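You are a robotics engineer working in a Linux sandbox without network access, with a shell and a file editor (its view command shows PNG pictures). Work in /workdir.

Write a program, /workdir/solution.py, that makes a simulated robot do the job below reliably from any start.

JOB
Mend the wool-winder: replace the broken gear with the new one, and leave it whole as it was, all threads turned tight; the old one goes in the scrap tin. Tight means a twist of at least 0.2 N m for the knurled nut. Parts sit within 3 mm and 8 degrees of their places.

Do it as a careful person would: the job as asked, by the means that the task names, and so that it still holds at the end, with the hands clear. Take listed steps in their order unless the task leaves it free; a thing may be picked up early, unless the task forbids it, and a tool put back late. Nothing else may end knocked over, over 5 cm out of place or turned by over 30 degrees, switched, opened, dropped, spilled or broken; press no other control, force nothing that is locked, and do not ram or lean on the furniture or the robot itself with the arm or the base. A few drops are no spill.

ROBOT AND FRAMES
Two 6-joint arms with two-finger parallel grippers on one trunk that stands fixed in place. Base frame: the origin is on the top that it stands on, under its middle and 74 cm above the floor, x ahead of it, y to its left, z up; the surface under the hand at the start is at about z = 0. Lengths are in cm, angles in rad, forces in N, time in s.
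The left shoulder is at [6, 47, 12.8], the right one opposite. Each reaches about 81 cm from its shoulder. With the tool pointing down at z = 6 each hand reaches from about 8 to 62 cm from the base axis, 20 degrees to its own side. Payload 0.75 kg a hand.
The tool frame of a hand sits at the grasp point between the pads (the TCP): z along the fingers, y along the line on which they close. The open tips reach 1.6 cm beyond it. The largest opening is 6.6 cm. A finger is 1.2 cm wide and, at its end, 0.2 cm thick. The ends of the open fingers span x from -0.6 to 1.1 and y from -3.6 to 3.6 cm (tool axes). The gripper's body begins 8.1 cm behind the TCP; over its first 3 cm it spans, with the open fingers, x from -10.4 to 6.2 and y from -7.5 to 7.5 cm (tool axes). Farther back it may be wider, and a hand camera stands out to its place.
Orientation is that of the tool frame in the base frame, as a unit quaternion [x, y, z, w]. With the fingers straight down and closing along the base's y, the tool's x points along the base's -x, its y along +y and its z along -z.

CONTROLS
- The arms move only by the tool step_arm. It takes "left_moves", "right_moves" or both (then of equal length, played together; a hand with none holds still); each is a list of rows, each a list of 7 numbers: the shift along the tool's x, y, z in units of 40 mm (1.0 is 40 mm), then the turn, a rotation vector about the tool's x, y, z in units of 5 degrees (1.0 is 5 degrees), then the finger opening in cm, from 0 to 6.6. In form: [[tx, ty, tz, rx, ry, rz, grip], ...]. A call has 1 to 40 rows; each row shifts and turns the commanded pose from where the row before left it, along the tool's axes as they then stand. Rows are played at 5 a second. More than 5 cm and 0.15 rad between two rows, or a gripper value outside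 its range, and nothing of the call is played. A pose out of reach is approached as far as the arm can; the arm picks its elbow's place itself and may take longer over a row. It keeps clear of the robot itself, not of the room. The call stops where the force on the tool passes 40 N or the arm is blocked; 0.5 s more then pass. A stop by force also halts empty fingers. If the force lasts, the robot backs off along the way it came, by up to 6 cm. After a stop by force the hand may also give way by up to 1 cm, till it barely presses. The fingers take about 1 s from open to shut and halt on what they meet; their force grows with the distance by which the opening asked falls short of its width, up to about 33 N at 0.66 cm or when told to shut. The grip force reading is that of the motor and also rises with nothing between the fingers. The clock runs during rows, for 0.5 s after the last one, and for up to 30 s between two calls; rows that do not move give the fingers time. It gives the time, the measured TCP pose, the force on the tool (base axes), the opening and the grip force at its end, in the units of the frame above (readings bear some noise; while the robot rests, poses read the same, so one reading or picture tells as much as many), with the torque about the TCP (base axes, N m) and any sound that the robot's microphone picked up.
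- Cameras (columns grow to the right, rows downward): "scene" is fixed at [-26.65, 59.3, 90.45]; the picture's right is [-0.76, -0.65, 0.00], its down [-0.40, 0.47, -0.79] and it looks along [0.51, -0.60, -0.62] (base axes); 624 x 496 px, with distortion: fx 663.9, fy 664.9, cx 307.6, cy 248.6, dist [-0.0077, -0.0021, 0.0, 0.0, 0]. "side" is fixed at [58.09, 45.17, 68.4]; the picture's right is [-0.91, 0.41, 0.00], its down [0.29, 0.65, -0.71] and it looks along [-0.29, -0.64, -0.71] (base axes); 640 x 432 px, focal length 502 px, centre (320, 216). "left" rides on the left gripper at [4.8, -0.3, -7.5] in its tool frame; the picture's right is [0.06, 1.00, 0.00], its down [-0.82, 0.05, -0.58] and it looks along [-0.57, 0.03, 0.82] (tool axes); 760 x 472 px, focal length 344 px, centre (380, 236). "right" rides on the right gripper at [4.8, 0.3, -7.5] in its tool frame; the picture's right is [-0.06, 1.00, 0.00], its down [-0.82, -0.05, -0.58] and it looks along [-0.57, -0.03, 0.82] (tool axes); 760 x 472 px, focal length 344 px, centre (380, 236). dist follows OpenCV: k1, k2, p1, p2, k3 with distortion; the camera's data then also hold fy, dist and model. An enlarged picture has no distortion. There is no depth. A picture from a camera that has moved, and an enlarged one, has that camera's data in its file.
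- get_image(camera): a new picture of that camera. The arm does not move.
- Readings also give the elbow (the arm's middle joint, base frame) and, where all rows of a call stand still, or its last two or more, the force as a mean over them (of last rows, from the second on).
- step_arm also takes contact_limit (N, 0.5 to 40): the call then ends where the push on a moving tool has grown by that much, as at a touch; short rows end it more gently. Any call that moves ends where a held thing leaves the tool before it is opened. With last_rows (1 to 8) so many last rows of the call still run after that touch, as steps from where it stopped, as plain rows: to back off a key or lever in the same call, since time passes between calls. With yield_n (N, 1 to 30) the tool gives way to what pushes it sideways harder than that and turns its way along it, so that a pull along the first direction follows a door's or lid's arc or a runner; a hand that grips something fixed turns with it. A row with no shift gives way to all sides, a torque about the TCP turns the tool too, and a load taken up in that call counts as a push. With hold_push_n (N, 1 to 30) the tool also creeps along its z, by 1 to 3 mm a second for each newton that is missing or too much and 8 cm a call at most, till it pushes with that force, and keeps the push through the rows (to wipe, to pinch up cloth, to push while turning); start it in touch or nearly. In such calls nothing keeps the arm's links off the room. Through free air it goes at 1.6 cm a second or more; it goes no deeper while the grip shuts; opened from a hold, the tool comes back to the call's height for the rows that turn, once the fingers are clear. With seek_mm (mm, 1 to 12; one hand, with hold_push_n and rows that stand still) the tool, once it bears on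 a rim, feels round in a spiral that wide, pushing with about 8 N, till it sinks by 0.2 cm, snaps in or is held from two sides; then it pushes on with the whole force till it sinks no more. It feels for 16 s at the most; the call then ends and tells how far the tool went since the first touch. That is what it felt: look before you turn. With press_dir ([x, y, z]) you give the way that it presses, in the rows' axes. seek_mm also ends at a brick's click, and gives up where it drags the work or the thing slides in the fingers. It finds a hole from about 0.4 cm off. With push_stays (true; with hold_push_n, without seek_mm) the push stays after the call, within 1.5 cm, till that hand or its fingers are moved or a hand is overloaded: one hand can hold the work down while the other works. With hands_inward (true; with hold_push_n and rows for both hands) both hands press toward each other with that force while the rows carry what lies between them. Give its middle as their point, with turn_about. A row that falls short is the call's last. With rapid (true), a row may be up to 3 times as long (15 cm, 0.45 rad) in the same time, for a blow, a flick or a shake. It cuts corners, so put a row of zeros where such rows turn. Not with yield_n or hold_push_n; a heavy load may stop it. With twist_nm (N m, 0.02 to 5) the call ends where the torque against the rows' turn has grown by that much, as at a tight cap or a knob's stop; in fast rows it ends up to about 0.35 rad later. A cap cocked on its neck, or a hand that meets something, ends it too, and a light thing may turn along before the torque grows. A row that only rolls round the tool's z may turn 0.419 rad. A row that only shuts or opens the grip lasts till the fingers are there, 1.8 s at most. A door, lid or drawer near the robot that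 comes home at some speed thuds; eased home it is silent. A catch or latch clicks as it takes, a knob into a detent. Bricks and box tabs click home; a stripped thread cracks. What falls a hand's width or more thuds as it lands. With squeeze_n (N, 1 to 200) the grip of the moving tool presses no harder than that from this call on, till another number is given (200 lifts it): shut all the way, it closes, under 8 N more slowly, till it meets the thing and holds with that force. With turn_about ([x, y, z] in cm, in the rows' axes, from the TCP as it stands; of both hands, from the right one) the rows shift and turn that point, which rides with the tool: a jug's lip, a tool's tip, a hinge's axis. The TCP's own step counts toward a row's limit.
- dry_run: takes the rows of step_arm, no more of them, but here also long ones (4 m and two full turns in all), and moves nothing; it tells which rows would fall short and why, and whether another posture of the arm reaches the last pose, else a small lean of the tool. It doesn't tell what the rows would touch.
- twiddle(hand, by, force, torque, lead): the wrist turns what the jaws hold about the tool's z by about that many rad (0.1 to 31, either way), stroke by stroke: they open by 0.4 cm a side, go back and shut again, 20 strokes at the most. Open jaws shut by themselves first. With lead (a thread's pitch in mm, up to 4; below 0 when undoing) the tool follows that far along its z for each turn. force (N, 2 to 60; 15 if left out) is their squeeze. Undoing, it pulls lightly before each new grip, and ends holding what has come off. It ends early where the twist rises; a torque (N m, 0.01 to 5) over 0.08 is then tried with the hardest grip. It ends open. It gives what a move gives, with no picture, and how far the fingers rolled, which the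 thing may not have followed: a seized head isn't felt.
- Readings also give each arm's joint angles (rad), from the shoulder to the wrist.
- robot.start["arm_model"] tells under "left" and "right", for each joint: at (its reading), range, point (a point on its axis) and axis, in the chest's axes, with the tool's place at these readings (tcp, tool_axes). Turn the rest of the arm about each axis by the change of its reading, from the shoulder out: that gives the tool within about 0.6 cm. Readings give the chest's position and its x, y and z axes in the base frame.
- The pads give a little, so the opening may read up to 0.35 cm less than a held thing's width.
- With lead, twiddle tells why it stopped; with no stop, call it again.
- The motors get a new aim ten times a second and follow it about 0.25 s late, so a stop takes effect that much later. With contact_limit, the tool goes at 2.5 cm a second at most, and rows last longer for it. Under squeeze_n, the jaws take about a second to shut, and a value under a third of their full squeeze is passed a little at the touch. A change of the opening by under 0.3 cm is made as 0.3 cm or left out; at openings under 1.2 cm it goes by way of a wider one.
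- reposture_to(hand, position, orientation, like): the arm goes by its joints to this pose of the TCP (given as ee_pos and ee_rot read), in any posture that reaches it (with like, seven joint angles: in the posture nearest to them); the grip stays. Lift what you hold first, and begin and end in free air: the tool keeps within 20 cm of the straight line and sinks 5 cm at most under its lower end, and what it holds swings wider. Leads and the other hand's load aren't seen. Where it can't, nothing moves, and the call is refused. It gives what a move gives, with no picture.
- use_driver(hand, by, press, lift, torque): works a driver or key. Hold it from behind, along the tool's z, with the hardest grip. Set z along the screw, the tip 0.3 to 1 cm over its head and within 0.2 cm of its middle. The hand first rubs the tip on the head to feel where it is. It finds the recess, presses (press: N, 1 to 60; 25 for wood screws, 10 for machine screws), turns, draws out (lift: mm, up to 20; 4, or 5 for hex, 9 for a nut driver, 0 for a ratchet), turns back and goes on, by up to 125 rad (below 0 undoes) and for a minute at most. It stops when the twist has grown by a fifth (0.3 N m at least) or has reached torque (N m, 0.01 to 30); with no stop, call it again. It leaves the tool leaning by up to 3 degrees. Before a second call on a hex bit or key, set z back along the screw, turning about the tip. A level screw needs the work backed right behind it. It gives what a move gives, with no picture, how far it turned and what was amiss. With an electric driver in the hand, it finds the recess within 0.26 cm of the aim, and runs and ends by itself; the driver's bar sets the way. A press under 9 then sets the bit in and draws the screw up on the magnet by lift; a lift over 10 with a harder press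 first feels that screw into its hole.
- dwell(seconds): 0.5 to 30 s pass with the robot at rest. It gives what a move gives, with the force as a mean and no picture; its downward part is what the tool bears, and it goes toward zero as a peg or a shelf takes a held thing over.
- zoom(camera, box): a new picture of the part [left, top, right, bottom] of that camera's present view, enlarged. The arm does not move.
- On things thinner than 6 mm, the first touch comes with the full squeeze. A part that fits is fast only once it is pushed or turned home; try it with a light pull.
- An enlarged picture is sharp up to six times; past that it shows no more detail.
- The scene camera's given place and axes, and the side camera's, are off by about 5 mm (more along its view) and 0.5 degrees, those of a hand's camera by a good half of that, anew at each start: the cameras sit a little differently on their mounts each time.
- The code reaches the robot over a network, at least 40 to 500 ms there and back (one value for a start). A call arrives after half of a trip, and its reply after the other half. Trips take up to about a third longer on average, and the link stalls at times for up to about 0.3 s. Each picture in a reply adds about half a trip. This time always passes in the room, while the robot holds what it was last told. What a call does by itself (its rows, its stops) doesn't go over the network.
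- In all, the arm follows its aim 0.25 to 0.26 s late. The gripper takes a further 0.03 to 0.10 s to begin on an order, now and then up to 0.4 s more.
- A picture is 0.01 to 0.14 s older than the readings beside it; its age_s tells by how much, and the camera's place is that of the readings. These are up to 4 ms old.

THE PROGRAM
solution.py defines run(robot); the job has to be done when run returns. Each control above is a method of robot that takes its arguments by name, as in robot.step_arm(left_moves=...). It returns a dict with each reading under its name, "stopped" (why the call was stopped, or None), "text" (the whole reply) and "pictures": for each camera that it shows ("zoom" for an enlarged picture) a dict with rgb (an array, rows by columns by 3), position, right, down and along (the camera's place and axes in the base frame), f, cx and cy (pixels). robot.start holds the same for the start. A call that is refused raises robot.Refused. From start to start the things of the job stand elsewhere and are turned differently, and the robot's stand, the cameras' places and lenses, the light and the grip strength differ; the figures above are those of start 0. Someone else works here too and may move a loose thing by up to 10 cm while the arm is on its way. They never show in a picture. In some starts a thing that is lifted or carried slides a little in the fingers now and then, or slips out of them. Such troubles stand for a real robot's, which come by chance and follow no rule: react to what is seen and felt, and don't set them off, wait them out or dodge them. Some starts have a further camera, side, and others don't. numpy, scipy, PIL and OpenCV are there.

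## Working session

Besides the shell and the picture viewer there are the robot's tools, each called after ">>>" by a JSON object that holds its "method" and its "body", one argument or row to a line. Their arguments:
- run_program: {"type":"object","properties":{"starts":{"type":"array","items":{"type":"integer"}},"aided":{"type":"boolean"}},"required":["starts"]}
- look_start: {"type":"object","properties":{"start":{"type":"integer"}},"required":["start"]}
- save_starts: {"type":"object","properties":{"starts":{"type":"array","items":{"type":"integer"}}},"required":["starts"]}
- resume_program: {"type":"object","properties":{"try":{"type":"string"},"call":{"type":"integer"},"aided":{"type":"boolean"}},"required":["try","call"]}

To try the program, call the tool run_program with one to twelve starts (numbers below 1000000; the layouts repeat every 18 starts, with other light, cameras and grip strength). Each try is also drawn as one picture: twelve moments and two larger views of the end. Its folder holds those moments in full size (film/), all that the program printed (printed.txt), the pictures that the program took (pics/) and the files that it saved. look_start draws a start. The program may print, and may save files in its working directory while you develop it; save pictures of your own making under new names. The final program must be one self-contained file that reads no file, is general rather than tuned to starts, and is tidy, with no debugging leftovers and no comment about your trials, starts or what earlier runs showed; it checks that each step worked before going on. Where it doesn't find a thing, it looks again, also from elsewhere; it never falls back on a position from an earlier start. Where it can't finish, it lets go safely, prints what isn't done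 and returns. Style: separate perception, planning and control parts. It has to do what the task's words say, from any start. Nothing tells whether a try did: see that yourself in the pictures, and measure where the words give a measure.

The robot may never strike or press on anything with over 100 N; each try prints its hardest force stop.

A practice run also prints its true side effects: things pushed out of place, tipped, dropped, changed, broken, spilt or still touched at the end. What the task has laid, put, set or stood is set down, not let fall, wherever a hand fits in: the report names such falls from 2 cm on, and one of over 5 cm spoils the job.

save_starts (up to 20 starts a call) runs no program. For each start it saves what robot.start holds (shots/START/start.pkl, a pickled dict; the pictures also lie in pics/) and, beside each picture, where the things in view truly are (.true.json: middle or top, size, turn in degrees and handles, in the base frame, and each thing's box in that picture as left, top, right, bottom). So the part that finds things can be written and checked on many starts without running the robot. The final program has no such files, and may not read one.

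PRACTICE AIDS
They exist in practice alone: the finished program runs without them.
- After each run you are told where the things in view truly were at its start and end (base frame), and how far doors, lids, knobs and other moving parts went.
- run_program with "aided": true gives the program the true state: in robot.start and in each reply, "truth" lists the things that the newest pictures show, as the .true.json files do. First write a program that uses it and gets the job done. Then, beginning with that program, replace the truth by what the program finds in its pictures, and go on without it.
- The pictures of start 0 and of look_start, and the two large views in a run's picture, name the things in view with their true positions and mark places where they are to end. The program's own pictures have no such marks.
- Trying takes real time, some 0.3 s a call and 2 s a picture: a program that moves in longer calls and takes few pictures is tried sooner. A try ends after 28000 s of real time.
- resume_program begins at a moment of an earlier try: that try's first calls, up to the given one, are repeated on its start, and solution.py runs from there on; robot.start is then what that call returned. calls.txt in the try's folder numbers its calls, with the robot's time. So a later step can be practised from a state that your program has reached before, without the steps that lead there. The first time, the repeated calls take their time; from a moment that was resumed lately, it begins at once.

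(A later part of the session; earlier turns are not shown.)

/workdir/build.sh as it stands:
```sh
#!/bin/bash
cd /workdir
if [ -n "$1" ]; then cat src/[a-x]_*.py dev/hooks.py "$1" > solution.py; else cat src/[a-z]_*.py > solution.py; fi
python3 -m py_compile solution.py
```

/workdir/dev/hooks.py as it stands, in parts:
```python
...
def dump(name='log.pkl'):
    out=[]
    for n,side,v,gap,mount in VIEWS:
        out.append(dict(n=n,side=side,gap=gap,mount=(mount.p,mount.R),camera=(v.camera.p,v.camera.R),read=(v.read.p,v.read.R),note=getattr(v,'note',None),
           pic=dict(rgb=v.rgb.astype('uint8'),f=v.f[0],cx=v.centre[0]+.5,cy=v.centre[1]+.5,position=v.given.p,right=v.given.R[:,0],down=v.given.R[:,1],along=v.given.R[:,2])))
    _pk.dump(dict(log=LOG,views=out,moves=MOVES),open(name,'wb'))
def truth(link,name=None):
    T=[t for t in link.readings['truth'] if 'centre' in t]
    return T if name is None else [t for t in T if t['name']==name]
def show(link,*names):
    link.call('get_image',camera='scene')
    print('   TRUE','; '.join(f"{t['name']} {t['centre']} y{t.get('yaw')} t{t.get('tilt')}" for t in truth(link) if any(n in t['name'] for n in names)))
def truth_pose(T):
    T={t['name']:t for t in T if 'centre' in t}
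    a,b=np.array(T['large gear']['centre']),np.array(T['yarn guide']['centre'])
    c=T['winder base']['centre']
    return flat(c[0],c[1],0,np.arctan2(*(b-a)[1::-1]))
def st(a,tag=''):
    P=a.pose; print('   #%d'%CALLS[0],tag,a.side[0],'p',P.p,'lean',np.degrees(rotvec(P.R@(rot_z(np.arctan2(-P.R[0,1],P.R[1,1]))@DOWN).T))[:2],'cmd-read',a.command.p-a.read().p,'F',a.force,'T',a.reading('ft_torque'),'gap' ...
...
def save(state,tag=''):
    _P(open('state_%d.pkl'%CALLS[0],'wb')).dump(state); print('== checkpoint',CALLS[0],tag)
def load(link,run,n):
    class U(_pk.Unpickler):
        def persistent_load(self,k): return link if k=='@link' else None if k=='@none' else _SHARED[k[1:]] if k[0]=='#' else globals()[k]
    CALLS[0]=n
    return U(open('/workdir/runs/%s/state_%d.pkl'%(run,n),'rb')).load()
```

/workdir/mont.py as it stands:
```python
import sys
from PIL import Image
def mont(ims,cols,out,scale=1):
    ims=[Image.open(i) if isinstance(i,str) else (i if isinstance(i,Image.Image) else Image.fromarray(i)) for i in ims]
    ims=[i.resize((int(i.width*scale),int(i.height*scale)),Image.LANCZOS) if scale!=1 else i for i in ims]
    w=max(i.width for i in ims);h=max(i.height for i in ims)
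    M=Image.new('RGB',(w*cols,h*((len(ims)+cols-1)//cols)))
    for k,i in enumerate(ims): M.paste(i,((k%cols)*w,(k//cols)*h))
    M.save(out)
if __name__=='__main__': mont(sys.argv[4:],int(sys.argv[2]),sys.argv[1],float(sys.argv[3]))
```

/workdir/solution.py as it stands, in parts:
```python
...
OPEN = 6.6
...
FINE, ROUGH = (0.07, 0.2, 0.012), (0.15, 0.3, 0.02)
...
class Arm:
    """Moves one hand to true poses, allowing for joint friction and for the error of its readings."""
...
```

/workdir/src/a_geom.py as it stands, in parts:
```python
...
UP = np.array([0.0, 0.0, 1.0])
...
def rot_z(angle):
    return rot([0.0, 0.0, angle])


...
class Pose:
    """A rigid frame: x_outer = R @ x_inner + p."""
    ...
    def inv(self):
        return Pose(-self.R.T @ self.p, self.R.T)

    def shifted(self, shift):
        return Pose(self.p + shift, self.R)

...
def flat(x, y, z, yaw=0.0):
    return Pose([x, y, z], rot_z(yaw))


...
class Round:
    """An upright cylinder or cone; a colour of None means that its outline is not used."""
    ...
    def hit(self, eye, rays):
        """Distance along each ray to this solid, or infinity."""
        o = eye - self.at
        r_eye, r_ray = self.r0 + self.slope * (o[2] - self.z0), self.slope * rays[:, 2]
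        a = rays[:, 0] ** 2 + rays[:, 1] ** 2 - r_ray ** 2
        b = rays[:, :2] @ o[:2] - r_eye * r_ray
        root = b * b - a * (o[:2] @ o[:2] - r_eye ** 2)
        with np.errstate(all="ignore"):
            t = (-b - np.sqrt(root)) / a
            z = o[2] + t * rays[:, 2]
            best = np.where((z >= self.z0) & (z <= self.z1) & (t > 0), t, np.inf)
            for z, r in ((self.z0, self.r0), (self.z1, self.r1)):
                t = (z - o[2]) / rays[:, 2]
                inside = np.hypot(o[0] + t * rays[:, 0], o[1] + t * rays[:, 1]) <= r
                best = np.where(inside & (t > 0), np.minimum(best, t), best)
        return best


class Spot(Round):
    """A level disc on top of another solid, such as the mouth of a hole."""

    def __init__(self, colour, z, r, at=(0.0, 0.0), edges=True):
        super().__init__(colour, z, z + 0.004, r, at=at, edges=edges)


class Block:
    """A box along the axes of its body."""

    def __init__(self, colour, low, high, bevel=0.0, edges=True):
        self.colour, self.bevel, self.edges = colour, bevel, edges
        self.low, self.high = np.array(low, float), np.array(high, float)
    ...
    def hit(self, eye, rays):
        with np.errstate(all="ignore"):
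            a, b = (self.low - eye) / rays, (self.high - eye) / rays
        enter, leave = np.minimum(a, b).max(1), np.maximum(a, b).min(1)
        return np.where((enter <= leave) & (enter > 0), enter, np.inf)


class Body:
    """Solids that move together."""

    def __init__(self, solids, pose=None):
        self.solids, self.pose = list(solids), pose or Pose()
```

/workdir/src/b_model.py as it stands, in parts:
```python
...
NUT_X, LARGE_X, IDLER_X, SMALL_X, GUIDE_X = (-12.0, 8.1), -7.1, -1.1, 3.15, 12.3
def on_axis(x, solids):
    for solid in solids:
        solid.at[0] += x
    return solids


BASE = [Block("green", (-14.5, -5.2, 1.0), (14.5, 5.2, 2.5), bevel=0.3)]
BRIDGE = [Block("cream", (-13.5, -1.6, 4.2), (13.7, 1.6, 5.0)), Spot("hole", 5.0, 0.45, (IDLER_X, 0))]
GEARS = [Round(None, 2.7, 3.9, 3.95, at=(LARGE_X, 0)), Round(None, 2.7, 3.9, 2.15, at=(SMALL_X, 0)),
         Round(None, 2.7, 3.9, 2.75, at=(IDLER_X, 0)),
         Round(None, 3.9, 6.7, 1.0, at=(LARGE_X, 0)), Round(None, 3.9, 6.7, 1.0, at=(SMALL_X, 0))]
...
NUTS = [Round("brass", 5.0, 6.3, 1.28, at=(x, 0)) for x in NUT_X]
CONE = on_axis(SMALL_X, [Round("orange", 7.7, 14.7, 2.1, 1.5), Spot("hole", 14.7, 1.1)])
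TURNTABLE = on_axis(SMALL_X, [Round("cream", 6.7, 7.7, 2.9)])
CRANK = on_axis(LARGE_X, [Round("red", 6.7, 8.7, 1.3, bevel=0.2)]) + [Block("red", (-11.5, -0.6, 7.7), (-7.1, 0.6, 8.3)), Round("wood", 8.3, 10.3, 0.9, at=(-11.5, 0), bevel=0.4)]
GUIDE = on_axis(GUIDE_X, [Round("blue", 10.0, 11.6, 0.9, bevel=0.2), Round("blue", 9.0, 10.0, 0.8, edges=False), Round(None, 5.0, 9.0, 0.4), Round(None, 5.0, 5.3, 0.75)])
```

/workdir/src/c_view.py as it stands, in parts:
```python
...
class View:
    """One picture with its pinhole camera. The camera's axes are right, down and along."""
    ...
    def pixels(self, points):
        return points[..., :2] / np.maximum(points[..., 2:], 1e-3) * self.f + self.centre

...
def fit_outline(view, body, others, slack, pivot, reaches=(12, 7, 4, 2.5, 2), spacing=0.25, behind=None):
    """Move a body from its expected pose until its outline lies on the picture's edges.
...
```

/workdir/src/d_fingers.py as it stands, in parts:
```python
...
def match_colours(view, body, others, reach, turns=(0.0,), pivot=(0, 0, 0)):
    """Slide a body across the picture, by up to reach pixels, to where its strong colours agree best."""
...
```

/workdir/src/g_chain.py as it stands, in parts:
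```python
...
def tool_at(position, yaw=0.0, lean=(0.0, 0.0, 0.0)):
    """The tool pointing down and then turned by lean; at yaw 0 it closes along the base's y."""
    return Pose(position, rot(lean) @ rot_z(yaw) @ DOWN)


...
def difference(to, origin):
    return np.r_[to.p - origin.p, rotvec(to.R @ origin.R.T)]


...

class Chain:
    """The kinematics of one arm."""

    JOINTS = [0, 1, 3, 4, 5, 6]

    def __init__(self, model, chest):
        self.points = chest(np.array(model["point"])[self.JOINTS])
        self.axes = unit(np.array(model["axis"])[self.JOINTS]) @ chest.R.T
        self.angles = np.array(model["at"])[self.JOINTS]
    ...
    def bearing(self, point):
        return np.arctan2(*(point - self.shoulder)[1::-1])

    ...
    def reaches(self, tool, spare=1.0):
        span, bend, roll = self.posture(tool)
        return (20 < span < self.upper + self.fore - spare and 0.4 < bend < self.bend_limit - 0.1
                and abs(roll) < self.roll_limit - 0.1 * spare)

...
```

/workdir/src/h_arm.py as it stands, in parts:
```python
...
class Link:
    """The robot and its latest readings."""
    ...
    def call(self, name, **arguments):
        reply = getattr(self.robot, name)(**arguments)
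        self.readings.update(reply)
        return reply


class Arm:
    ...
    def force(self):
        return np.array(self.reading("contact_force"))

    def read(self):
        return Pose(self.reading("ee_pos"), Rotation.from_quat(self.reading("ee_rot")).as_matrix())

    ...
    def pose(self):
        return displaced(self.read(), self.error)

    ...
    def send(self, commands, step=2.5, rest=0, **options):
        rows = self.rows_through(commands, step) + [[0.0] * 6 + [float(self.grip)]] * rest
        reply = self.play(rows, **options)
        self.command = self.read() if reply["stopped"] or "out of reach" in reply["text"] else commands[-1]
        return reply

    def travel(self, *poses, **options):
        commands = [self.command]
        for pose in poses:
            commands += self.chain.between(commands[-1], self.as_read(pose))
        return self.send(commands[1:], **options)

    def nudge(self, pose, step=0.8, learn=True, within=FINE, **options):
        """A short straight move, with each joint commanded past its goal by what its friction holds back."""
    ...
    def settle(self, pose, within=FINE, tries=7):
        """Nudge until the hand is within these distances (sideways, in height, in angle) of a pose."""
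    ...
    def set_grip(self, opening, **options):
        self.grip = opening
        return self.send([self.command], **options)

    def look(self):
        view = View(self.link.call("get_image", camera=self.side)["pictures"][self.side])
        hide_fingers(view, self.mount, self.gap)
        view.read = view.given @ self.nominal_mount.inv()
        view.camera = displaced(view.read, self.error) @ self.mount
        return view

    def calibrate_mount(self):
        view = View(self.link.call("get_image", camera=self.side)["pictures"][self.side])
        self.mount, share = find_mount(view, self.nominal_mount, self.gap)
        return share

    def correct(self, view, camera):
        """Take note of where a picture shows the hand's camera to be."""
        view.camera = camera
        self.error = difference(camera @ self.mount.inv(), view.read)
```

```bash
cd /workdir && python3 - <<'EOF'
s=open('src/a_geom.py').read()
s=s.replace('''        return best


class Spot''','''        return best

    def distance(self, points):
        x, y, z = (points - self.at).T
        out = np.hypot(x, y) - self.r0 - self.slope * (np.clip(z, self.z0, self.z1) - self.z0)
        beyond = np.maximum(self.z0 - z, z - self.z1)
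        return np.hypot(np.maximum(out, 0), np.maximum(beyond, 0)) + np.minimum(np.maximum(out, beyond), 0)

    def skin(self):
        angle, z = np.meshgrid(np.arange(12) * np.pi / 6, np.linspace(self.z0, self.z1, int(self.z1 - self.z0) + 2))
        r = self.r0 + self.slope * (z - self.z0)
        return self.at + np.stack([r * np.cos(angle), r * np.sin(angle), z], -1).reshape(-1, 3)


class Spot''')
s=s.replace('''        return np.where((enter <= leave) & (enter > 0), enter, np.inf)
''','''        return np.where((enter <= leave) & (enter > 0), enter, np.inf)

    def distance(self, points):
        out = np.maximum(self.low - points, points - self.high)
        return np.linalg.norm(np.maximum(out, 0), axis=1) + np.minimum(out.max(1), 0)

    def skin(self):
        steps = [np.linspace(a, b, int((b - a) / 1.5) + 2) for a, b in zip(self.low, self.high)]
        points = np.stack(np.meshgrid(*steps), -1).reshape(-1, 3)
        return points[self.distance(points) > -1e-6]
''')
s=s.replace('''        self.solids, self.pose = list(solids), pose or Pose()
''','''        self.solids, self.pose = list(solids), pose or Pose()

    def distance(self, points):
        local = self.pose.inv()(points)
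        return np.min([solid.distance(local) for solid in self.solids], 0)

    def skin(self):
        return self.pose(np.vstack([solid.skin() for solid in self.solids]))
''')
open('src/a_geom.py','w').write(s)
s=open('src/g_chain.py').read()
s=s.replace('''class Chain:''','''def finger_blocks(gap):
    """Boxes around the two fingers, in the tool's frame."""
    blocks, g = [], gap / 2
    for x0, x1, y0, y1, z0, z1 in ((-0.6, 1.1, 0, 0.6, 0.6, 1.6), (-1.0, 1.4, 0, 1.2, -0.6, 0.6),
                                   (-1.6, 1.7, 0, 2.0, -2.4, -0.6), (-2.4, 2.4, 0, 2.8, -4.8, -2.4),
                                   (-3.2, 3.1, -1, 3.4, -8.1, -4.8)):
        blocks += [Block(None, (x0, g + y0, z0), (x1, g + y1, z1)), Block(None, (x0, -g - y1, z0), (x1, -g - y0, z1))]
    return blocks


HAND_BLOCKS = [Block(None, (-3.0, -7.5, -11.5), (3.0, 7.5, -8.1)), Block(None, (-10.5, -2.3, -14.0), (-3.0, 2.3, -8.1)),
               Block(None, (3.0, -2.3, -12.0), (6.3, 2.3, -7.0)), Block(None, (-3.2, -4.0, -24.0), (3.2, 4.0, -11.5))]


class Chain:''')
open('src/g_chain.py','w').write(s)
EOF
cat > dev/ex.py <<'EOF'
def fix(a,W,solids,first=False,others=[]):
    v=a.look(); b=Body(solids,v.camera.inv()@W)
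    if first: b.pose=match_colours(v,b,[],60,np.radians([-6,-3,0,3,6]))
    f=fit_outline(v,b,[Body(o.solids,v.camera.inv()@o.pose) for o in others],[2,2,2,.1,.1,.1] if first else [.3,.3,.3,.01,.01,.01],W.inv()(a.pose.p),reaches=(20,12,8,5,3,2.5,2) if first else (12,7,4,2.5,2))
    a.correct(v,W@f.pose.inv()); print('   fix %.2f'%f.share,f.count,a.error[:3],np.degrees(a.error[3:])) if VERBOSE[0] or f.share<.6 or first else 0
    v.note=dict(W=(W.p,W.R),truth=truth(a.link),share=f.share)
def goto(a,P,within=FINE):
    n=CALLS[0]; ok=a.settle(P,within)
    if VERBOSE[0] or not ok: print('   settle',ok,CALLS[0]-n,difference(P,a.pose)[:3])
def grasp_pose(point,yaw,lean=(0,0,0),off=.3):
    return tool_at(point,yaw,lean)@Pose([-off,0,0])
def reach(a,W,solids,P,rise):
    a.travel(P.shifted([0,0,rise+3]),step=4); a.travel(P.shifted([0,0,rise+1])); fix(a,W,solids); goto(a,P.shifted([0,0,rise]),ROUGH); fix(a,W,solids); goto(a,P); fix(a,W,solids); goto(a,P)
def over(a,xy,z,R=None):
    P=a.pose; z=max(z,0); a.travel(Pose([*P.p[:2],z],P.R),Pose([*xy[:2],z],P.R if R is None else R),step=4)
def park(a,xy,z,high,R=None):
    over(a,xy,high,R); R=a.pose.R if R is None else R; a.travel(Pose([*xy[:2],z+1.2],R)); a.nudge(Pose([*xy[:2],z+.4],R)); a.look()
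    a.nudge(Pose([*xy[:2],z-.1],R),learn=False); st(a,'parked'); a.set_grip(min(OPEN,a.gap+1.2)); a.look(); a.nudge(Pose([*xy[:2],z+3],R)); a.grip=OPEN; a.travel(Pose([*xy[:2],high],R)); a.look()
def tip_pose(tip,yaw,heading,tilt):
    T=tool_at([0,0,0],yaw,np.radians(tilt)*np.cross(-UP,rot_z(heading)[:,0]))
    return T.shifted(tip-T([0.39,0,1.6]))
def hold(b,W,S,T,depth=1.2):
    up=lambda h: T.shifted([0,0,h])
    b.grip=0; over(b,T.p,18,T.R); b.travel(up(3)); fix(b,W,S); goto(b,up(1),ROUGH); fix(b,W,S); goto(b,up(.3))
    b.nudge(up(-.1),learn=False); st(b,'touch'); b.send([b.command.shifted([0,0,-depth])],step=.3,rest=2); st(b,'hold')
HOLDER=[Round('wood',.9,3.3,1.3),Spot('hole',3.3,.4)]
def find(a,solids,pose,slack=(1,1,.02,.002,.002,.002),reaches=(20,12,7,4,2.5,2)):
    v=a.look(); f=fit_outline(v,Body(solids,v.camera.inv()@pose),[],slack,(0,0,0),reaches,spacing=.12); P=v.camera@f.pose
    print('   found',P.p,'%.2f'%f.share,f.count); return P
def slow_pull(a,b,d=.15):
    P=a.pose; a.nudge(P.shifted([0,0,.25]),learn=False); c=a.command; out=[]
    for k in range(1,22):
        r=a.send([c.shifted([0,0,d*k])],rest=2); out.append('%s z%.2f F%s h%.0f'%('POP' if 'pop' in r['text'] else '',a.pose.p[2]-P.p[2],a.force.round(),b.force[2]))
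        if a.pose.p[2]>P.p[2]+1.2 or 'pop' in r['text']: break
    print('   pull',' |'.join(out))
def zoomat(a,p,half=60):
    v=a.look(); c=v.pixels(v.camera.inv()(p)); box=[int(np.clip(c[0]-half*1.6,0,760-half*3.2)),int(np.clip(c[1]-half,0,472-2*half))]; box+=[int(box[0]+half*3.2),box[1]+2*half]
    r=a.link.call('zoom',camera=a.side,box=box)
def sidezoom(link,p,half=45,cam='scene'):
    v=View(link.call('get_image',camera=cam)['pictures'][cam])
    c=v.pixels(v.given.inv()(p)); box=[int(c[0]-half*1.3),int(c[1]-half),int(c[0]+half*1.3),int(c[1]+half)]
    link.call('zoom',camera=cam,box=box)
def rest(a):
    s=1 if a.side=='left' else -1
    over(a,(30,36*s),20,tool_at([0,0,0],-1.2*s).R)
def setup(robot):
    link=Link(robot); L,R=Arm(link,'left'),Arm(link,'right'); W=truth_pose(truth(link)); S=BASE+BRIDGE+GEARS+NUTS+CONE+TURNTABLE+CRANK+GUIDE
    for a in (L,R): a.calibrate_mount(); rest(a)
    for a,u in ((L,-9),(R,6)):
        T=tool_at(W([u,0,20]),W.yaw+np.pi/2); T=T if a.chain.reaches(T) else tool_at(W([u,0,20]),W.yaw+np.pi/2,.4*np.cross(-UP,rot_z(a.chain.bearing(T.p))[:,0]))
        a.travel(T,step=4); fix(a,W,S,True); rest(a)
    return link,L,R,W
SPIG=on_axis(SMALL_X,[Round("cream",7.7,10.7,1.05,edges=False)])
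EOF
cat dev/ex.py - > dev/e2.py <<'EOF'
def run(robot):
  try:
    link,L,R,W=setup(robot); y=W.yaw
    S=BASE+BRIDGE+GEARS+NUTS
    reach(R,W,S+CONE+TURNTABLE+CRANK+GUIDE,grasp_pose(W([SMALL_X,0,13]),y),3.8); R.set_grip(0,squeeze_n=15); R.nudge(R.pose.shifted([0,0,3.5])); R.look()
    park(R,(40,-38),13-6.8,19); rest(R); save((L,R,W))
    hold(L,W,S+TURNTABLE+SPIG+CRANK+GUIDE,tip_pose(W([LARGE_X,0,8.7]),y+np.pi,y,30))
    over(R,W([SMALL_X,0,0]),18,tool_at([0,0,0],y).R)
    reach(R,W,S+TURNTABLE+SPIG+GUIDE,grasp_pose(W([SMALL_X,0,10.2]),y),2.6); R.set_grip(0,squeeze_n=200); st(R,'shut'); save((L,R,W))
    slow_pull(R,L); show(link,'base','turnt','crank'); R.nudge(R.pose.shifted([0,0,1.5])); R.look(); R.travel(R.pose.shifted([0,0,3])); rest(L)
    park(R,(24,-38),10.2-5.8,18); show(link,'base','turnt','crank'); save((L,R,W))
    hold(R,W,S+CRANK+GUIDE,tip_pose(W([-1.9+.0,0,5.0]),y+.5,y+np.pi-.5,35))
    P=grasp_pose(W([LARGE_X,0,8.6]),y+np.pi,.35*np.cross(-UP,W.R[:,0]))
    over(L,P.p,17,P.R); reach(L,W,S+CRANK,P,2.4); L.set_grip(0); st(L,'shut'); save((L,R,W)); sidezoom(link,W([-4,0,12]),90)
    slow_pull(L,R); show(link,'base','turnt','crank'); L.nudge(L.pose.shifted([0,0,1.5])); L.look(); L.travel(L.pose.shifted([0,0,3])); rest(R)
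    park(L,(24,22),P.p[2]-5.8,15); show(link,'base','turnt','crank'); save((L,R,W))
  finally: dump()
EOF
./build.sh dev/e2.py
```

```text
(no output)
```

>>> {"method": "run_program", "body": {
  "starts": [12,10,4],
  "aided": true
}}

```text
start 12: the program ran to its end; ended at 225 s after 145 calls; force stops 6, the hardest at 50 N; side effects: none; picture: runs/014_start12/film.png
truly, at the start (base frame, cm): winder base middle [29.9, -3.2, 3.5], turned -84.0 degrees; large gear middle [29.2, 3.9, 5.3], turned -84.0 degrees; small gear middle [30.2, -6.4, 5.3], turned -84.0 degrees; new gear middle [37.4, -24.5, 1.5], turned 130.0 degrees; bridge plate middle [29.9, -3.3, 4.6], turned -84.0 degrees; yarn guide middle [31.1, -15.4, 7.3], turned -84.0 degrees; winding cone middle [30.2, -6.4, 11.2], turned -84.0 degrees; knurled nut middle [28.8, 8.8, 5.6], turned -84.0 degrees; knurled nut middle [30.7, -11.3, 5.6], turned -84.0 degrees; push-on crank middle [29.0, 5.9, 8.5], turned -84.0 degrees; push-on turntable middle [30.2, -6.4, 8.7], turned -84.0 degrees; broken gear middle [29.9, -2.1, 3.3], turned -73.0 degrees; scrap tin top [45.1, 18.8, 1.3], turned -88.0 degrees; scrap tin middle [45.1, 18.8, 2.3], turned -88.0 degrees; winder board middle [45.3, -3.7, 1.7], turned -88.0 degrees; winder leaflet middle [61.2, -3.2, 14.2], turned -88.0 degrees
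truly, at the end (base frame, cm): winder base middle [30.0, -3.3, 3.5], turned -84.0 degrees; large gear middle [29.3, 3.8, 5.3], turned -87.0 degrees; small gear middle [30.3, -6.5, 5.3], turned -84.0 degrees; new gear middle [37.5, -24.5, 1.5], turned 130.0 degrees; bridge plate middle [30.0, -3.4, 4.6], turned -84.0 degrees; yarn guide middle [31.2, -15.6, 7.3], turned -79.0 degrees; winding cone middle [39.6, -37.4, 4.4], turned -84.0 degrees; knurled nut middle [28.9, 8.6, 5.6], turned -84.0 degrees; knurled nut middle [30.8, -11.4, 5.6], turned -84.0 degrees; push-on crank middle [29.2, 5.8, 8.5], turned -87.0 degrees; push-on turntable middle [23.8, -37.9, 2.9], turned -84.0 degrees; broken gear middle [30.0, -2.2, 3.3], turned -71.0 degrees; scrap tin top [45.1, 18.8, 1.3], turned -88.0 degrees; scrap tin middle [45.1, 18.8, 2.3], turned -88.0 degrees; salon towel middle [29.1, -57.4, 3.1], its own corners [[23.9, -46.5, 0.3], [31.6, -58.4, 0.3], [25.6, -67.9, 0.3], [33.1, -49.4, 1.2]], 18% lying open; small t-shirt middle [31.1, 48.9, 3.2], its own corners (two of the hem, then the upper outer ends) [[23.2, 48.5, 0.1], [30.4, 49.3, 0.1], [36.0, 39.1, 0.1], [25.6, 56.6, 0.1]], the middle of its top edge [39.5, 46.7, 0.5], 20% lying open
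 [29.1, 5.8, 8.5] y-86.0 t0; push-on turntable [23.8, -37.9, 2.9] y-84.0 t0
== checkpoint 82 
   settle False 7 [-0.2  -0.36 -0.65]
   #95 step_arm {} | stopped in row 5 (right hand): the force on the tool passed its limit at 48 N (the readings are from after the stop); the commanded pose is now the measured one | 
   settle False 2 [ 0.1  -0.32 -1.29]
   #96 step_arm {} | stopped in row 7 (right hand): the force on the tool passed its limit at 50 N (the readings are from after the stop); the commanded pose is now the measured one | 
   #96 touch r p [29.52 -2.01  7.89] lean [ 33.07 -15.87] cmd-read [0. 0. 0.] F [-3.9 -2.4  3.2] T [-0.78, -0.51, -0.43] gap 0.0 0.0
   #97 hold r p [29.7  -1.71  8.05] lean [ 34.13 -16.68] cmd-read [-0.18 -0.3  -1.36] F [-1.2  0.  11.6] T [-1.2, -0.15, -0.23] gap 0.0 0.1
   #111 step_arm {} | stopped in row 6 (left hand): the force on the tool passed its limit at 42 N (the readings are from after the stop); the commanded pose is now the measured one | 
   settle False 6 [-0.47  0.39 -1.82]
   #114 step_arm {} | stopped in row 5 (left hand): the force on the tool passed its limit at 40 N (the readings are from after the stop); the commanded pose is now the measured one | 
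   settle False 2 [-0.24  0.56 -1.79]
   #115 shut l p [29.42  3.59 10.29] lean [-22.4   -3.95] cmd-read [0. 0. 0.] F [ 1.6 -2.7  5.1] T [0.22, 0.1, -0.05] gap 0.0 0.2
== checkpoint 115 
   pull  z0.11 F[ 4. -7. -3.] h2 | z0.08 F[ 2. -2. -4.] h3 | z0.05 F[ 0. -1. -5.] h2 | z0.22 F[ 1. -4. -4.] h3 | z0.30 F[-0.  1. -6.] h3 | z0.41 F[-0.  0. -6.] h3 | z0.60 F[-1.  1. -7.] h4 | z0.70 F[ 0.  2. -7.] h3 | z0.89 F[ 1.  1. -6.] h2 | z1.08 F[-0.  0. -7.] h3 | z1.25 F[ 0. -0. -7.] h3
   TRUE winder base [30.0, -3.3, 3.5] y-84.0 t0; push-on crank [29.2, 5.8, 8.5] y-87.0 t0; push-on turntable [23.8, -37.9, 2.9] y-84.0 t0
   #137 step_arm {} | stopped in row 6 (left hand): the force on the tool passed its limit at 48 N (the readings are from after the stop); the commanded pose is now the measured one | 
   #139 step_arm {} | stopped in row 4 (left hand): the force on the tool passed its limit at 43 N (the readings are from after the stop); the commanded pose is now the measured one | 
   #139 parked l p [23.76 22.32  2.5 ] lean [-18.38  -2.06] cmd-read [0. 0. 0.] F [-1.9  2.1  1. ] T [-0.17, -0.12, 0.08] gap 0.0 0.0
   TRUE winder base [30.0, -3.3, 3.5] y-84.0 t0; push-on crank [29.2, 5.8, 8.5] y-87.0 t0; push-on turntable [23.8, -37.9, 2.9] y-84.0 t0
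== checkpoint 145

start 10: the program ran to its end; ended at 208 s after 149 calls; force stops 5, the hardest at 59 N; side effects: none; picture: runs/014_start10/film.png
truly, at the start (base frame, cm): winder base middle [30.3, -0.5, 3.5], turned -95.0 degrees; large gear middle [30.9, 6.6, 5.3], turned -95.0 degrees; small gear middle [30.0, -3.6, 5.3], turned -95.0 degrees; new gear middle [33.2, -25.3, 1.5], turned 43.0 degrees; bridge plate middle [30.3, -0.6, 4.6], turned -95.0 degrees; yarn guide middle [29.2, -12.7, 7.3], turned -95.0 degrees; winding cone middle [30.0, -3.6, 11.2], turned -95.0 degrees; knurled nut middle [31.4, 11.5, 5.6], turned -95.0 degrees; knurled nut middle [29.6, -8.5, 5.6], turned -95.0 degrees; push-on crank middle [31.1, 8.6, 8.5], turned -95.0 degrees; push-on turntable middle [30.0, -3.6, 8.7], turned -95.0 degrees; broken gear middle [30.5, 0.6, 3.3], turned -84.0 degrees; scrap tin top [47.3, 7.5, 1.3], turned -90.0 degrees; scrap tin middle [47.3, 7.5, 2.3], turned -90.0 degrees; winder board middle [46.8, -15.0, 1.7], turned -90.0 degrees; small t-shirt middle [31.1, 38.9, 3.2], its own corners (two of the hem, then the upper outer ends) [[23.2, 38.5, 0.1], [30.4, 39.3, 0.1], [36.0, 29.1, 0.1], [25.6, 46.6, 0.1]], the middle of its top edge [39.5, 36.7, 0.5], 20% lying open
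truly, at the end (base frame, cm): winder base middle [30.4, -0.6, 3.5], turned -95.0 degrees; large gear middle [31.0, 6.5, 5.3], turned -92.0 degrees; small gear middle [30.1, -3.8, 5.3], turned -95.0 degrees; new gear middle [33.2, -25.3, 1.5], turned 43.0 degrees; bridge plate middle [30.4, -0.7, 4.6], turned -95.0 degrees; yarn guide middle [29.2, -12.9, 7.3], turned -89.0 degrees; winding cone middle [39.8, -37.3, 4.4], turned -93.0 degrees; knurled nut middle [31.5, 11.3, 5.6], turned -95.0 degrees; knurled nut middle [29.6, -8.7, 5.6], turned -95.0 degrees; push-on crank middle [31.1, 8.5, 8.5], turned -92.0 degrees; push-on turntable middle [24.1, -37.6, 2.9], turned -94.0 degrees; broken gear middle [30.6, 0.4, 3.3], turned -86.0 degrees; scrap tin top [47.3, 7.5, 1.3], turned -90.0 degrees; small t-shirt middle [31.1, 38.9, 3.2], its own corners (two of the hem, then the upper outer ends) [[23.2, 38.5, 0.1], [30.4, 39.3, 0.1], [36.0, 29.1, 0.1], [25.6, 46.6, 0.1]], the middle of its top edge [39.5, 36.7, 0.5], 20% lying open; scrap tin middle [47.3, 7.5, 2.3], turned -90.0 degrees; winder board middle [46.8, -15.0, 1.7], turned -90.0 degrees
cmd-read [-0.18 -0.26 -0.64] F [ 1.9 -0.4  6.1] T [-0.09, 0.24, -0.06] gap 2.05 32.9
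   TRUE winder base [30.3, -0.6, 3.5] y-95.0 t0; push-on crank [31.1, 8.5, 8.5] y-94.0 t0; push-on turntable [24.0, -37.6, 2.9] y-94.0 t0
== checkpoint 78 
   settle False 7 [-0.31 -0.31 -0.75]
   #91 step_arm {} | stopped in row 6 (right hand): the force on the tool passed its limit at 40 N (the readings are from after the stop); the commanded pose is now the measured one | 
   settle False 2 [-0.24 -0.55 -1.53]
   #92 step_arm {} | stopped in row 8 (right hand): the force on the tool passed its limit at 46 N (the readings are from after the stop); the commanded pose is now the measured one | 
   #92 touch r p [30.4   1.    8.12] lean [ 30.75 -21.95] cmd-read [0. 0. 0.] F [-0.8 -0.2  2.5] T [-0.49, -0.17, -0.23] gap 0.0 0.1
   #93 hold r p [30.48  1.21  7.73] lean [ 31.23 -22.34] cmd-read [-0.08 -0.21 -0.81] F [1.8 3.  4.4] T [-0.26, 0.17, -0.09] gap 0.0 0.0
   #109 step_arm {} | stopped in row 6 (left hand): the force on the tool passed its limit at 40 N (the readings are from after the stop); the commanded pose is now the measured one | 
   settle False 7 [-0.14  0.33 -1.77]
   #117 step_arm {} | stopped in row 5 (left hand): the force on the tool passed its limit at 42 N (the readings are from after the stop); the commanded pose is now the measured one | 
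   settle False 7 [-0.1   0.36 -1.75]
   #118 shut l p [31.04  6.5  10.25] lean [-21.52   0.47] cmd-read [0.01 0.   0.  ] F [ 2.2 -1.8  4.4] T [0.07, 0.16, -0.02] gap 0.0 0.3
== checkpoint 118 
   pull  z0.07 F[ 6. -8. -3.] h1 | z0.13 F[ 4. -8. -3.] h1 | z0.20 F[ 4. -4. -5.] h0 | z0.19 F[ 2. -3. -5.] h1 | z0.31 F[ 1. -2. -6.] h1 | z0.34 F[-1. -0. -7.] h1 | z0.42 F[-2.  1. -7.] h1 | z0.64 F[-1.  0. -7.] h2 | z0.83 F[-0. -1. -7.] h1 | z1.02 F[ 1. -1. -6.] h1 | z1.12 F[-1.  2. -6.] h1 | z1.22 F[-1.  0. -7.] h1
   TRUE winder base [30.4, -0.6, 3.5] y-95.0 t0; push-on crank [31.1, 8.5, 8.5] y-92.0 t0; push-on turntable [24.1, -37.6, 2.9] y-94.0 t0
   #141 step_arm {} | stopped in row 7 (left hand): the force on the tool passed its limit at 59 N (the readings are from after the stop); the commanded pose is now the measured one | 
   #143 parked l p [24.09 22.42  2.41] lean [-17.45   0.43] cmd-read [ 0.5  -0.73  0.96] F [ 0.9  3.9 -5.1] T [0.15, 0.34, -0.01] gap 0.0 0.1
   TRUE winder base [30.4, -0.6, 3.5] y-95.0 t0; push-on crank [31.1, 8.5, 8.5] y-92.0 t0; push-on turntable [24.1, -37.6, 2.9] y-94.0 t0
== checkpoint 149

start 4: the program ran to its end; ended at 209 s after 144 calls; force stops 5, the hardest at 48 N; side effects: none; picture: runs/014_start4/film.png
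truly, at the start (base frame, cm): winder base middle [29.0, -11.8, 3.5], turned -99.0 degrees; large gear middle [30.1, -4.8, 5.3], turned -99.0 degrees; small gear middle [28.5, -15.0, 5.3], turned -99.0 degrees; new gear middle [28.7, -30.8, 1.5], turned -91.0 degrees; bridge plate middle [29.0, -11.9, 4.6], turned -99.0 degrees; yarn guide middle [27.2, -24.0, 7.3], turned -99.0 degrees; winding cone middle [28.5, -15.0, 11.2], turned -99.0 degrees; knurled nut middle [30.8, 0.0, 5.6], turned -99.0 degrees; knurled nut middle [27.8, -19.8, 5.6], turned -99.0 degrees; push-on crank middle [30.4, -2.8, 8.5], turned -99.0 degrees; push-on turntable middle [28.5, -15.0, 8.7], turned -99.0 degrees; broken gear middle [29.3, -10.8, 3.3], turned -87.0 degrees; scrap tin top [47.0, 13.9, 1.3], turned -91.0 degrees; scrap tin middle [47.0, 13.9, 2.3], turned -91.0 degrees; winder board middle [46.1, -8.6, 1.7], turned -91.0 degrees; winder leaflet middle [62.0, -8.9, 14.2], turned -91.0 degrees
truly, at the end (base frame, cm): winder base middle [29.0, -12.0, 3.5], turned -99.0 degrees; large gear middle [30.1, -5.0, 5.3], turned -98.0 degrees; small gear middle [28.5, -15.1, 5.3], turned -99.0 degrees; new gear middle [28.8, -30.8, 1.5], turned -91.0 degrees; bridge plate middle [29.0, -12.1, 4.6], turned -99.0 degrees; yarn guide middle [27.1, -24.1, 7.3], turned -96.0 degrees; winding cone middle [40.6, -38.1, 4.4], turned -99.0 degrees; knurled nut middle [30.9, -0.1, 5.6], turned -99.0 degrees; knurled nut middle [27.8, -20.0, 5.6], turned -99.0 degrees; push-on crank middle [30.4, -3.0, 8.5], turned -98.0 degrees; push-on turntable middle [24.4, -37.8, 2.9], turned -99.0 degrees; broken gear middle [29.3, -10.9, 3.3], turned -88.0 degrees; scrap tin top [47.0, 13.9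, 1.3], turned -91.0 degrees; small t-shirt middle [31.1, 43.9, 3.2], its own corners (two of the hem, then the upper outer ends) [[23.2, 43.5, 0.1], [30.4, 44.3, 0.1], [36.0, 34.1, 0.1], [25.6, 51.6, 0.1]], the middle of its top edge [39.5, 41.7, 0.5], 20% lying open; scrap tin middle [47.0, 13.9, 2.3], turned -91.0 degrees; salon towel middle [29.1, -62.4, 3.1], its own corners [[23.9, -51.5, 0.3], [31.6, -63.4, 0.3], [25.6, -72.9, 0.3], [33.1, -54.4, 1.2]], 18% lying open
crank [30.4, -2.9, 8.5] y-99.0 t0; push-on turntable [24.4, -37.8, 2.9] y-99.0 t0
== checkpoint 73 
   settle False 7 [-0.25 -0.21 -0.6 ]
   #88 step_arm {} | stopped in row 2 (right hand): the force on the tool passed its limit at 40 N (the readings are from after the stop); the commanded pose is now the measured one | 
   settle False 4 [-0.42 -0.22 -1.23]
   #89 step_arm {} | stopped in row 7 (right hand): the force on the tool passed its limit at 40 N (the readings are from after the stop); the commanded pose is now the measured one | 
   #89 touch r p [ 29.05 -10.87   7.4 ] lean [ 28.14 -23.34] cmd-read [0. 0. 0.] F [-1.1  1.5  1.8] T [-0.7, -0.11, -0.03] gap 0.0 0.1
   #90 hold r p [ 29.18 -10.7    6.92] lean [ 28.63 -23.87] cmd-read [-0.13 -0.17 -0.72] F [0.  1.7 5.6] T [-0.3, 0.11, -0.07] gap 0.0 0.0
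   settle False 7 [-0.21  0.57 -1.79]
   #107 step_arm {} | stopped in row 7 (left hand): the force on the tool passed its limit at 43 N (the readings are from after the stop); the commanded pose is now the measured one | 
   settle False 2 [-0.21  0.62 -1.85]
   #108 shut l p [30.3  -5.11 10.35] lean [-21.97   2.37] cmd-read [ 0.01 -0.01  0.  ] F [ 0.8 -2.8  1.7] T [0.09, 0.06, 0.02] gap 0.0 0.0
== checkpoint 108 
   pull  z-0.04 F[  8. -14.   2.] h1 | z-0.04 F[ 3. -8.  0.] h-0 | z-0.04 F[ 2. -5. -2.] h0 | z0.01 F[ 2. -2. -4.] h1 | z0.01 F[ 1. -1. -4.] h0 | z0.03 F[-1.  2. -4.] h0 | z0.16 F[-1.  1. -5.] h1 | z0.30 F[-0.  2. -6.] h1 | z0.29 F[ 0.  0. -6.] h0 | z0.52 F[-1.  2. -6.] h0 | z0.57 F[ 0.  1. -6.] h0 | z0.83 F[-1.  1. -6.] h-0 | z0.83 F[ 0.  0. -6.] h0 | z0.93 F[-0.  0. -5.] h0 | z0.98 F[ 1. -0. -5.] h1 | z1.11 F[ 1. -1. -6.] h-1 | z1.24 F[ 1. -1. -6.] h-0
   TRUE winder base [29.0, -12.0, 3.5] y-99.0 t0; push-on crank [30.4, -3.0, 8.5] y-98.0 t0; push-on turntable [24.4, -37.8, 2.9] y-99.0 t0
   #136 step_arm {} | stopped in row 7 (left hand): the force on the tool passed its limit at 48 N (the readings are from after the stop); the commanded pose is now the measured one | 
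   #138 step_arm {} | stopped in row 4 (left hand): the force on the tool passed its limit at 48 N (the readings are from after the stop); the commanded pose is now the measured one | 
   #138 parked l p [23.45 22.57  2.8 ] lean [-17.9    3.77] cmd-read [0. 0. 0.] F [-6.8  6.6 14.9] T [0.12, 0.25, -0.13] gap 0.0 0.1
   TRUE winder base [29.0, -12.0, 3.5] y-99.0 t0; push-on crank [30.4, -3.0, 8.5] y-98.0 t0; push-on turntable [24.4, -37.8, 2.9] y-99.0 t0
== checkpoint 144
```

```bash
cd /workdir; for s in 12 10 4; do grep -B4 -A2 "  pull" runs/014_start$s/printed.txt | head -8 | cut -c1-700; ls -l --time-style=full-iso runs/014_start$s/pics | sed -n '2p;$p' | cut -c30-; done; nproc; python3 mont.py v/a.png 3 1 $(ls runs/014_start*/pics/*zoom*.png)
```

```text
   #46 hold l p [29.3   4.64 10.23] lean [-31.55  -3.98] cmd-read [-0.13  0.35 -2.3 ] F [ 0.2  4.5 21. ] T [0.29, 0.35, -0.19] gap 0.0 25.2
   #59 shut r p [30.27 -6.57 10.14] lean [ 0.28 -0.42] cmd-read [-0.04  0.15  0.49] F [-1.2 -1.7  0.8] T [-0.07, -0.01, -0.01] gap 2.06 32.9
== checkpoint 59 
   #66 step_arm {} | None | heard: pop
   pull  z0.12 F[ 4.  8. -4.] h16 | z0.14 F[ 3.  6. -5.] h17 | z0.17 F[ 3.  4. -6.] h16 | z0.27 F[ 2.  3. -8.] h16 | z0.32 F[ -1.  -1. -18.] h16 |POP z0.66 F[ 1.  1. -7.] h17
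   TRUE winder base [30.0, -3.3, 3.5] y-85.0 t0; push-on crank [29.3, 5.5, 8.7] y-87.0 t3; push-on turntable [30.3, -6.5, 9.4] y-84.0 t0
   #76 parked r p [ 24.   -37.9    4.43] lean [-0.45  0.49] cmd-read [-0.02 -0.11 -0.19] F [-2.8 -2.6  7.3] T [-0.05, 0.23, -0.03] gap 2.06 32.8
--
92 1970-01-01 00:00:00.000000000 +0000 000_left.json
14 1970-01-01 00:00:00.000000000 +0000 172_scene.png
   #42 hold l p [31.22  7.27 10.23] lean [-30.9    1.82] cmd-read [-0.2   0.4  -2.14] F [-2.2  3.9 18.4] T [0.16, 0.21, -0.17] gap 0.0 22.9
   #53 shut r p [29.99 -3.95 10.02] lean [-0.25 -0.  ] cmd-read [-0.02  0.03  1.19] F [3.7 7.  0.5] T [0.16, 0.04, -0.01] gap 2.05 33.0
== checkpoint 53 
   #62 step_arm {} | None | heard: pop
   pull  z0.13 F[-1. -1. -5.] h18 | z0.24 F[ 1. -1. -7.] h17 | z0.27 F[ -1.  -3. -10.] h17 | z0.28 F[ 4.  7. -9.] h18 | z0.28 F[  3.   4. -10.] h18 | z0.28 F[  0.   1. -14.] h17 | z0.28 F[ -1.  -3. -19.] h17 |POP z0.96 F[ 0. -2. -6.] h17
   TRUE winder base [30.3, -0.6, 3.5] y-95.0 t0; push-on crank [31.3, 8.2, 8.7] y-95.0 t3; push-on turntable [30.0, -3.8, 9.7] y-95.0 t1
   #72 parked r p [ 24.07 -38.     4.55] lean [-1.45  0.29] cmd-read [-0.18 -0.26 -0.64] F [ 1.9 -0.4  6.1] T [-0.09, 0.24, -0.06] gap 2.05 32.9
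--
94 1970-01-01 00:00:00.000000000 +0000 000_left.json
15 1970-01-01 00:00:00.000000000 +0000 176_scene.png
   #40 hold l p [30.26 -3.85 10.24] lean [-31.4    4.57] cmd-read [-0.22  0.3  -2.21] F [ 2.4 -1.3 16.4] T [0.3, 0.17, -0.15] gap 0.0 26.0
   #50 shut r p [ 28.45 -15.26   9.92] lean [-0.26  0.3 ] cmd-read [-0.16 -0.16 -0.36] F [0.7 2.1 3.5] T [-0.14, 0.16, -0.04] gap 2.05 33.2
== checkpoint 50 
   #57 step_arm {} | None | heard: pop
   pull  z0.24 F[ 2.  3. -5.] h14 | z0.26 F[ 2.  3. -7.] h14 | z0.26 F[ 1.  4. -7.] h15 | z0.26 F[  3.   3. -10.] h14 | z0.26 F[  2.   3. -17.] h14 |POP z0.78 F[-0. -1. -8.] h12
   TRUE winder base [29.0, -11.9, 3.5] y-99.0 t0; push-on crank [30.6, -3.1, 8.6] y-99.0 t3; push-on turntable [28.4, -15.2, 9.5] y-99.0 t0
   #67 parked r p [ 24.06 -37.89   4.42] lean [-1.94  0.66] cmd-read [-0.33 -0.12 -0.43] F [1.1 0.6 3.6] T [-0.22, 0.23, 0.0] gap 2.05 33.0
--
94 1970-01-01 00:00:00.000000000 +0000 000_left.json
50 1970-01-01 00:00:00.000000000 +0000 170_scene.png
2
```

View /workdir/v/a.png

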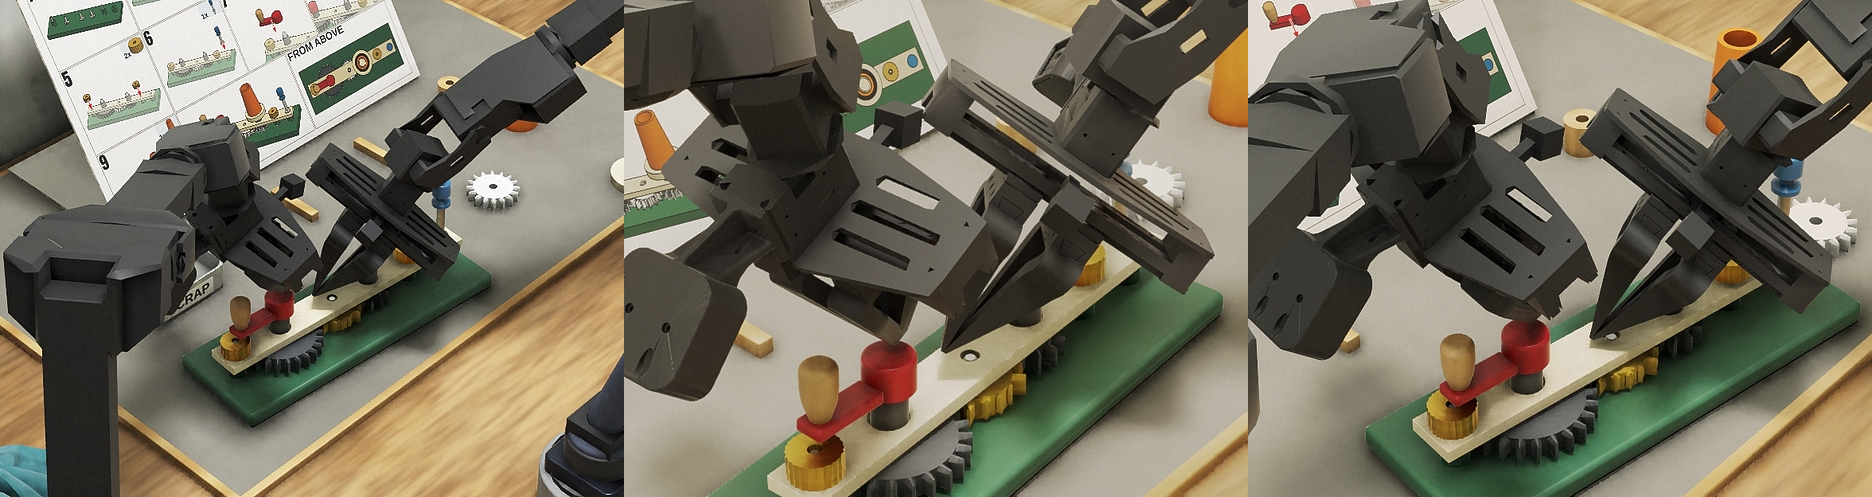

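```bash
cd /workdir
cat >> dev/ex.py <<'EOF'
def hand(T,gap): return Body(finger_blocks(gap)+HAND_BLOCKS,T)
def plan_hold(a,b,W,P,gap,solids,spots):
    best=None; A=hand(P,gap); things=Body(solids,W); sign=1 if b.side=='left' else -1
    for spot in spots:
      for head in np.radians([-40,-20,0,20,40]):
        for tilt in (20,30,40):
          for dy in np.radians(np.arange(0,360,45)):
            h=W.yaw+(0 if sign>0 else np.pi)+head; T=tip_pose(W(spot),h+dy,h,tilt)
            if not b.chain.reaches(T) or not b.chain.reaches(T.shifted([0,0,6])): continue
            k=hand(T,0).skin(); c=A.distance(k).min(); k=k[k[:,2]>spot[2]+1.5] if 1 else k; c2=things.distance(k).min()
            score=min(c,2.5)+min(c2,1.2)*2-tilt/40
            if best is None or score>best[0]: best=(score,T,c,c2,spot,np.degrees(head),tilt,np.degrees(dy))
    print('   hold plan',best[2:]); return best[1]
EOF
cat dev/ex.py - > dev/e2.py <<'EOF'
HUBS=[Round(None,3.9,7.8,.8,at=(x,0)) for x in (LARGE_X,SMALL_X)]
def unscrew(a,W,S,u,yaw,link):
    P=grasp_pose(W([u,0,6.8]),yaw,off=0.1); a.grip=4.6; over(a,P.p,14,P.R); reach(a,W,S,P,2); a.set_grip(0,squeeze_n=200); st(a,'shut'); a.look()
    r=link.call('twiddle',hand=a.side,by=-20,force=30,lead=-1.5); st(a,'twiddled'); show(link,'nut','base'); a.look()
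    c=a.read(); link.call('step_arm',**{a.side+'_moves':[[0,0,0,0,0,0,0]]*2}); print('   zero rows moved',difference(a.read(),c)); a.command=a.read(); a.grip=0
def run(robot):
  try:
    link=Link(robot); L,R,W=load(link,'014_start12',82); y=W.yaw; L.grip=OPEN; L.set_grip(OPEN)
    S=BASE+BRIDGE+GEARS[:3]+HUBS+NUTS
    P=grasp_pose(W([GUIDE_X,0,11.7]),y+np.pi/2); R.grip=4.5; over(R,P.p,18,P.R); reach(R,W,S+GUIDE+CRANK,P,2); R.set_grip(0); R.nudge(R.pose.shifted([0,0,3.5])); R.look()
    H=flat(45.3,-3.7,0,np.radians(-88))@flat(19.5,1,0); over(R,H.p+[3,0,0],16); H=find(R,HOLDER,H); P=grasp_pose(H.p+[0,0,10.3],y+np.pi/2)
    R.travel(P.shifted([0,0,3.5])); H=find(R,HOLDER,H,slack=(.3,.3,.2,.002,.002,.002)); P=grasp_pose(H.p+[0,0,10.2],y+np.pi/2); goto(R,P.shifted([0,0,2.3])); R.look(); R.nudge(P,learn=False); st(R,'holder'); R.set_grip(3.5); R.nudge(P.shifted([0,0,3])); R.look()
    P=grasp_pose(W([LARGE_X,0,8.5]),y+np.pi-.3,.26*np.cross(-UP,W.R[:,0]))
    T=plan_hold(L,R,W,P,5,S+CRANK,[(-2.5,0,5),(0.3,0,5)])
    hold(R,W,S+CRANK,T); L.grip=5
    over(L,P.p,17,P.R); reach(L,W,S+CRANK,P,2.4); L.set_grip(0); st(L,'shut'); save((L,R,W)); sidezoom(link,W([-4,0,12]),90)
    slow_pull(L,R); show(link,'base','crank'); L.nudge(L.pose.shifted([0,0,1.5])); L.look(); L.travel(L.pose.shifted([0,0,3])); rest(R); R.set_grip(OPEN)
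    sidezoom(link,L.pose.p,40); park(L,(26,24),P.p[2]-5.8,15); show(link,'base','crank','guide'); sidezoom(link,[26,24,2],40); save((L,R,W))
    unscrew(L,W,S,NUT_X[0],y+np.pi/2,link); save((L,R,W))
  finally: dump()
EOF
./build.sh dev/e2.py
```

```text
(no output)
```

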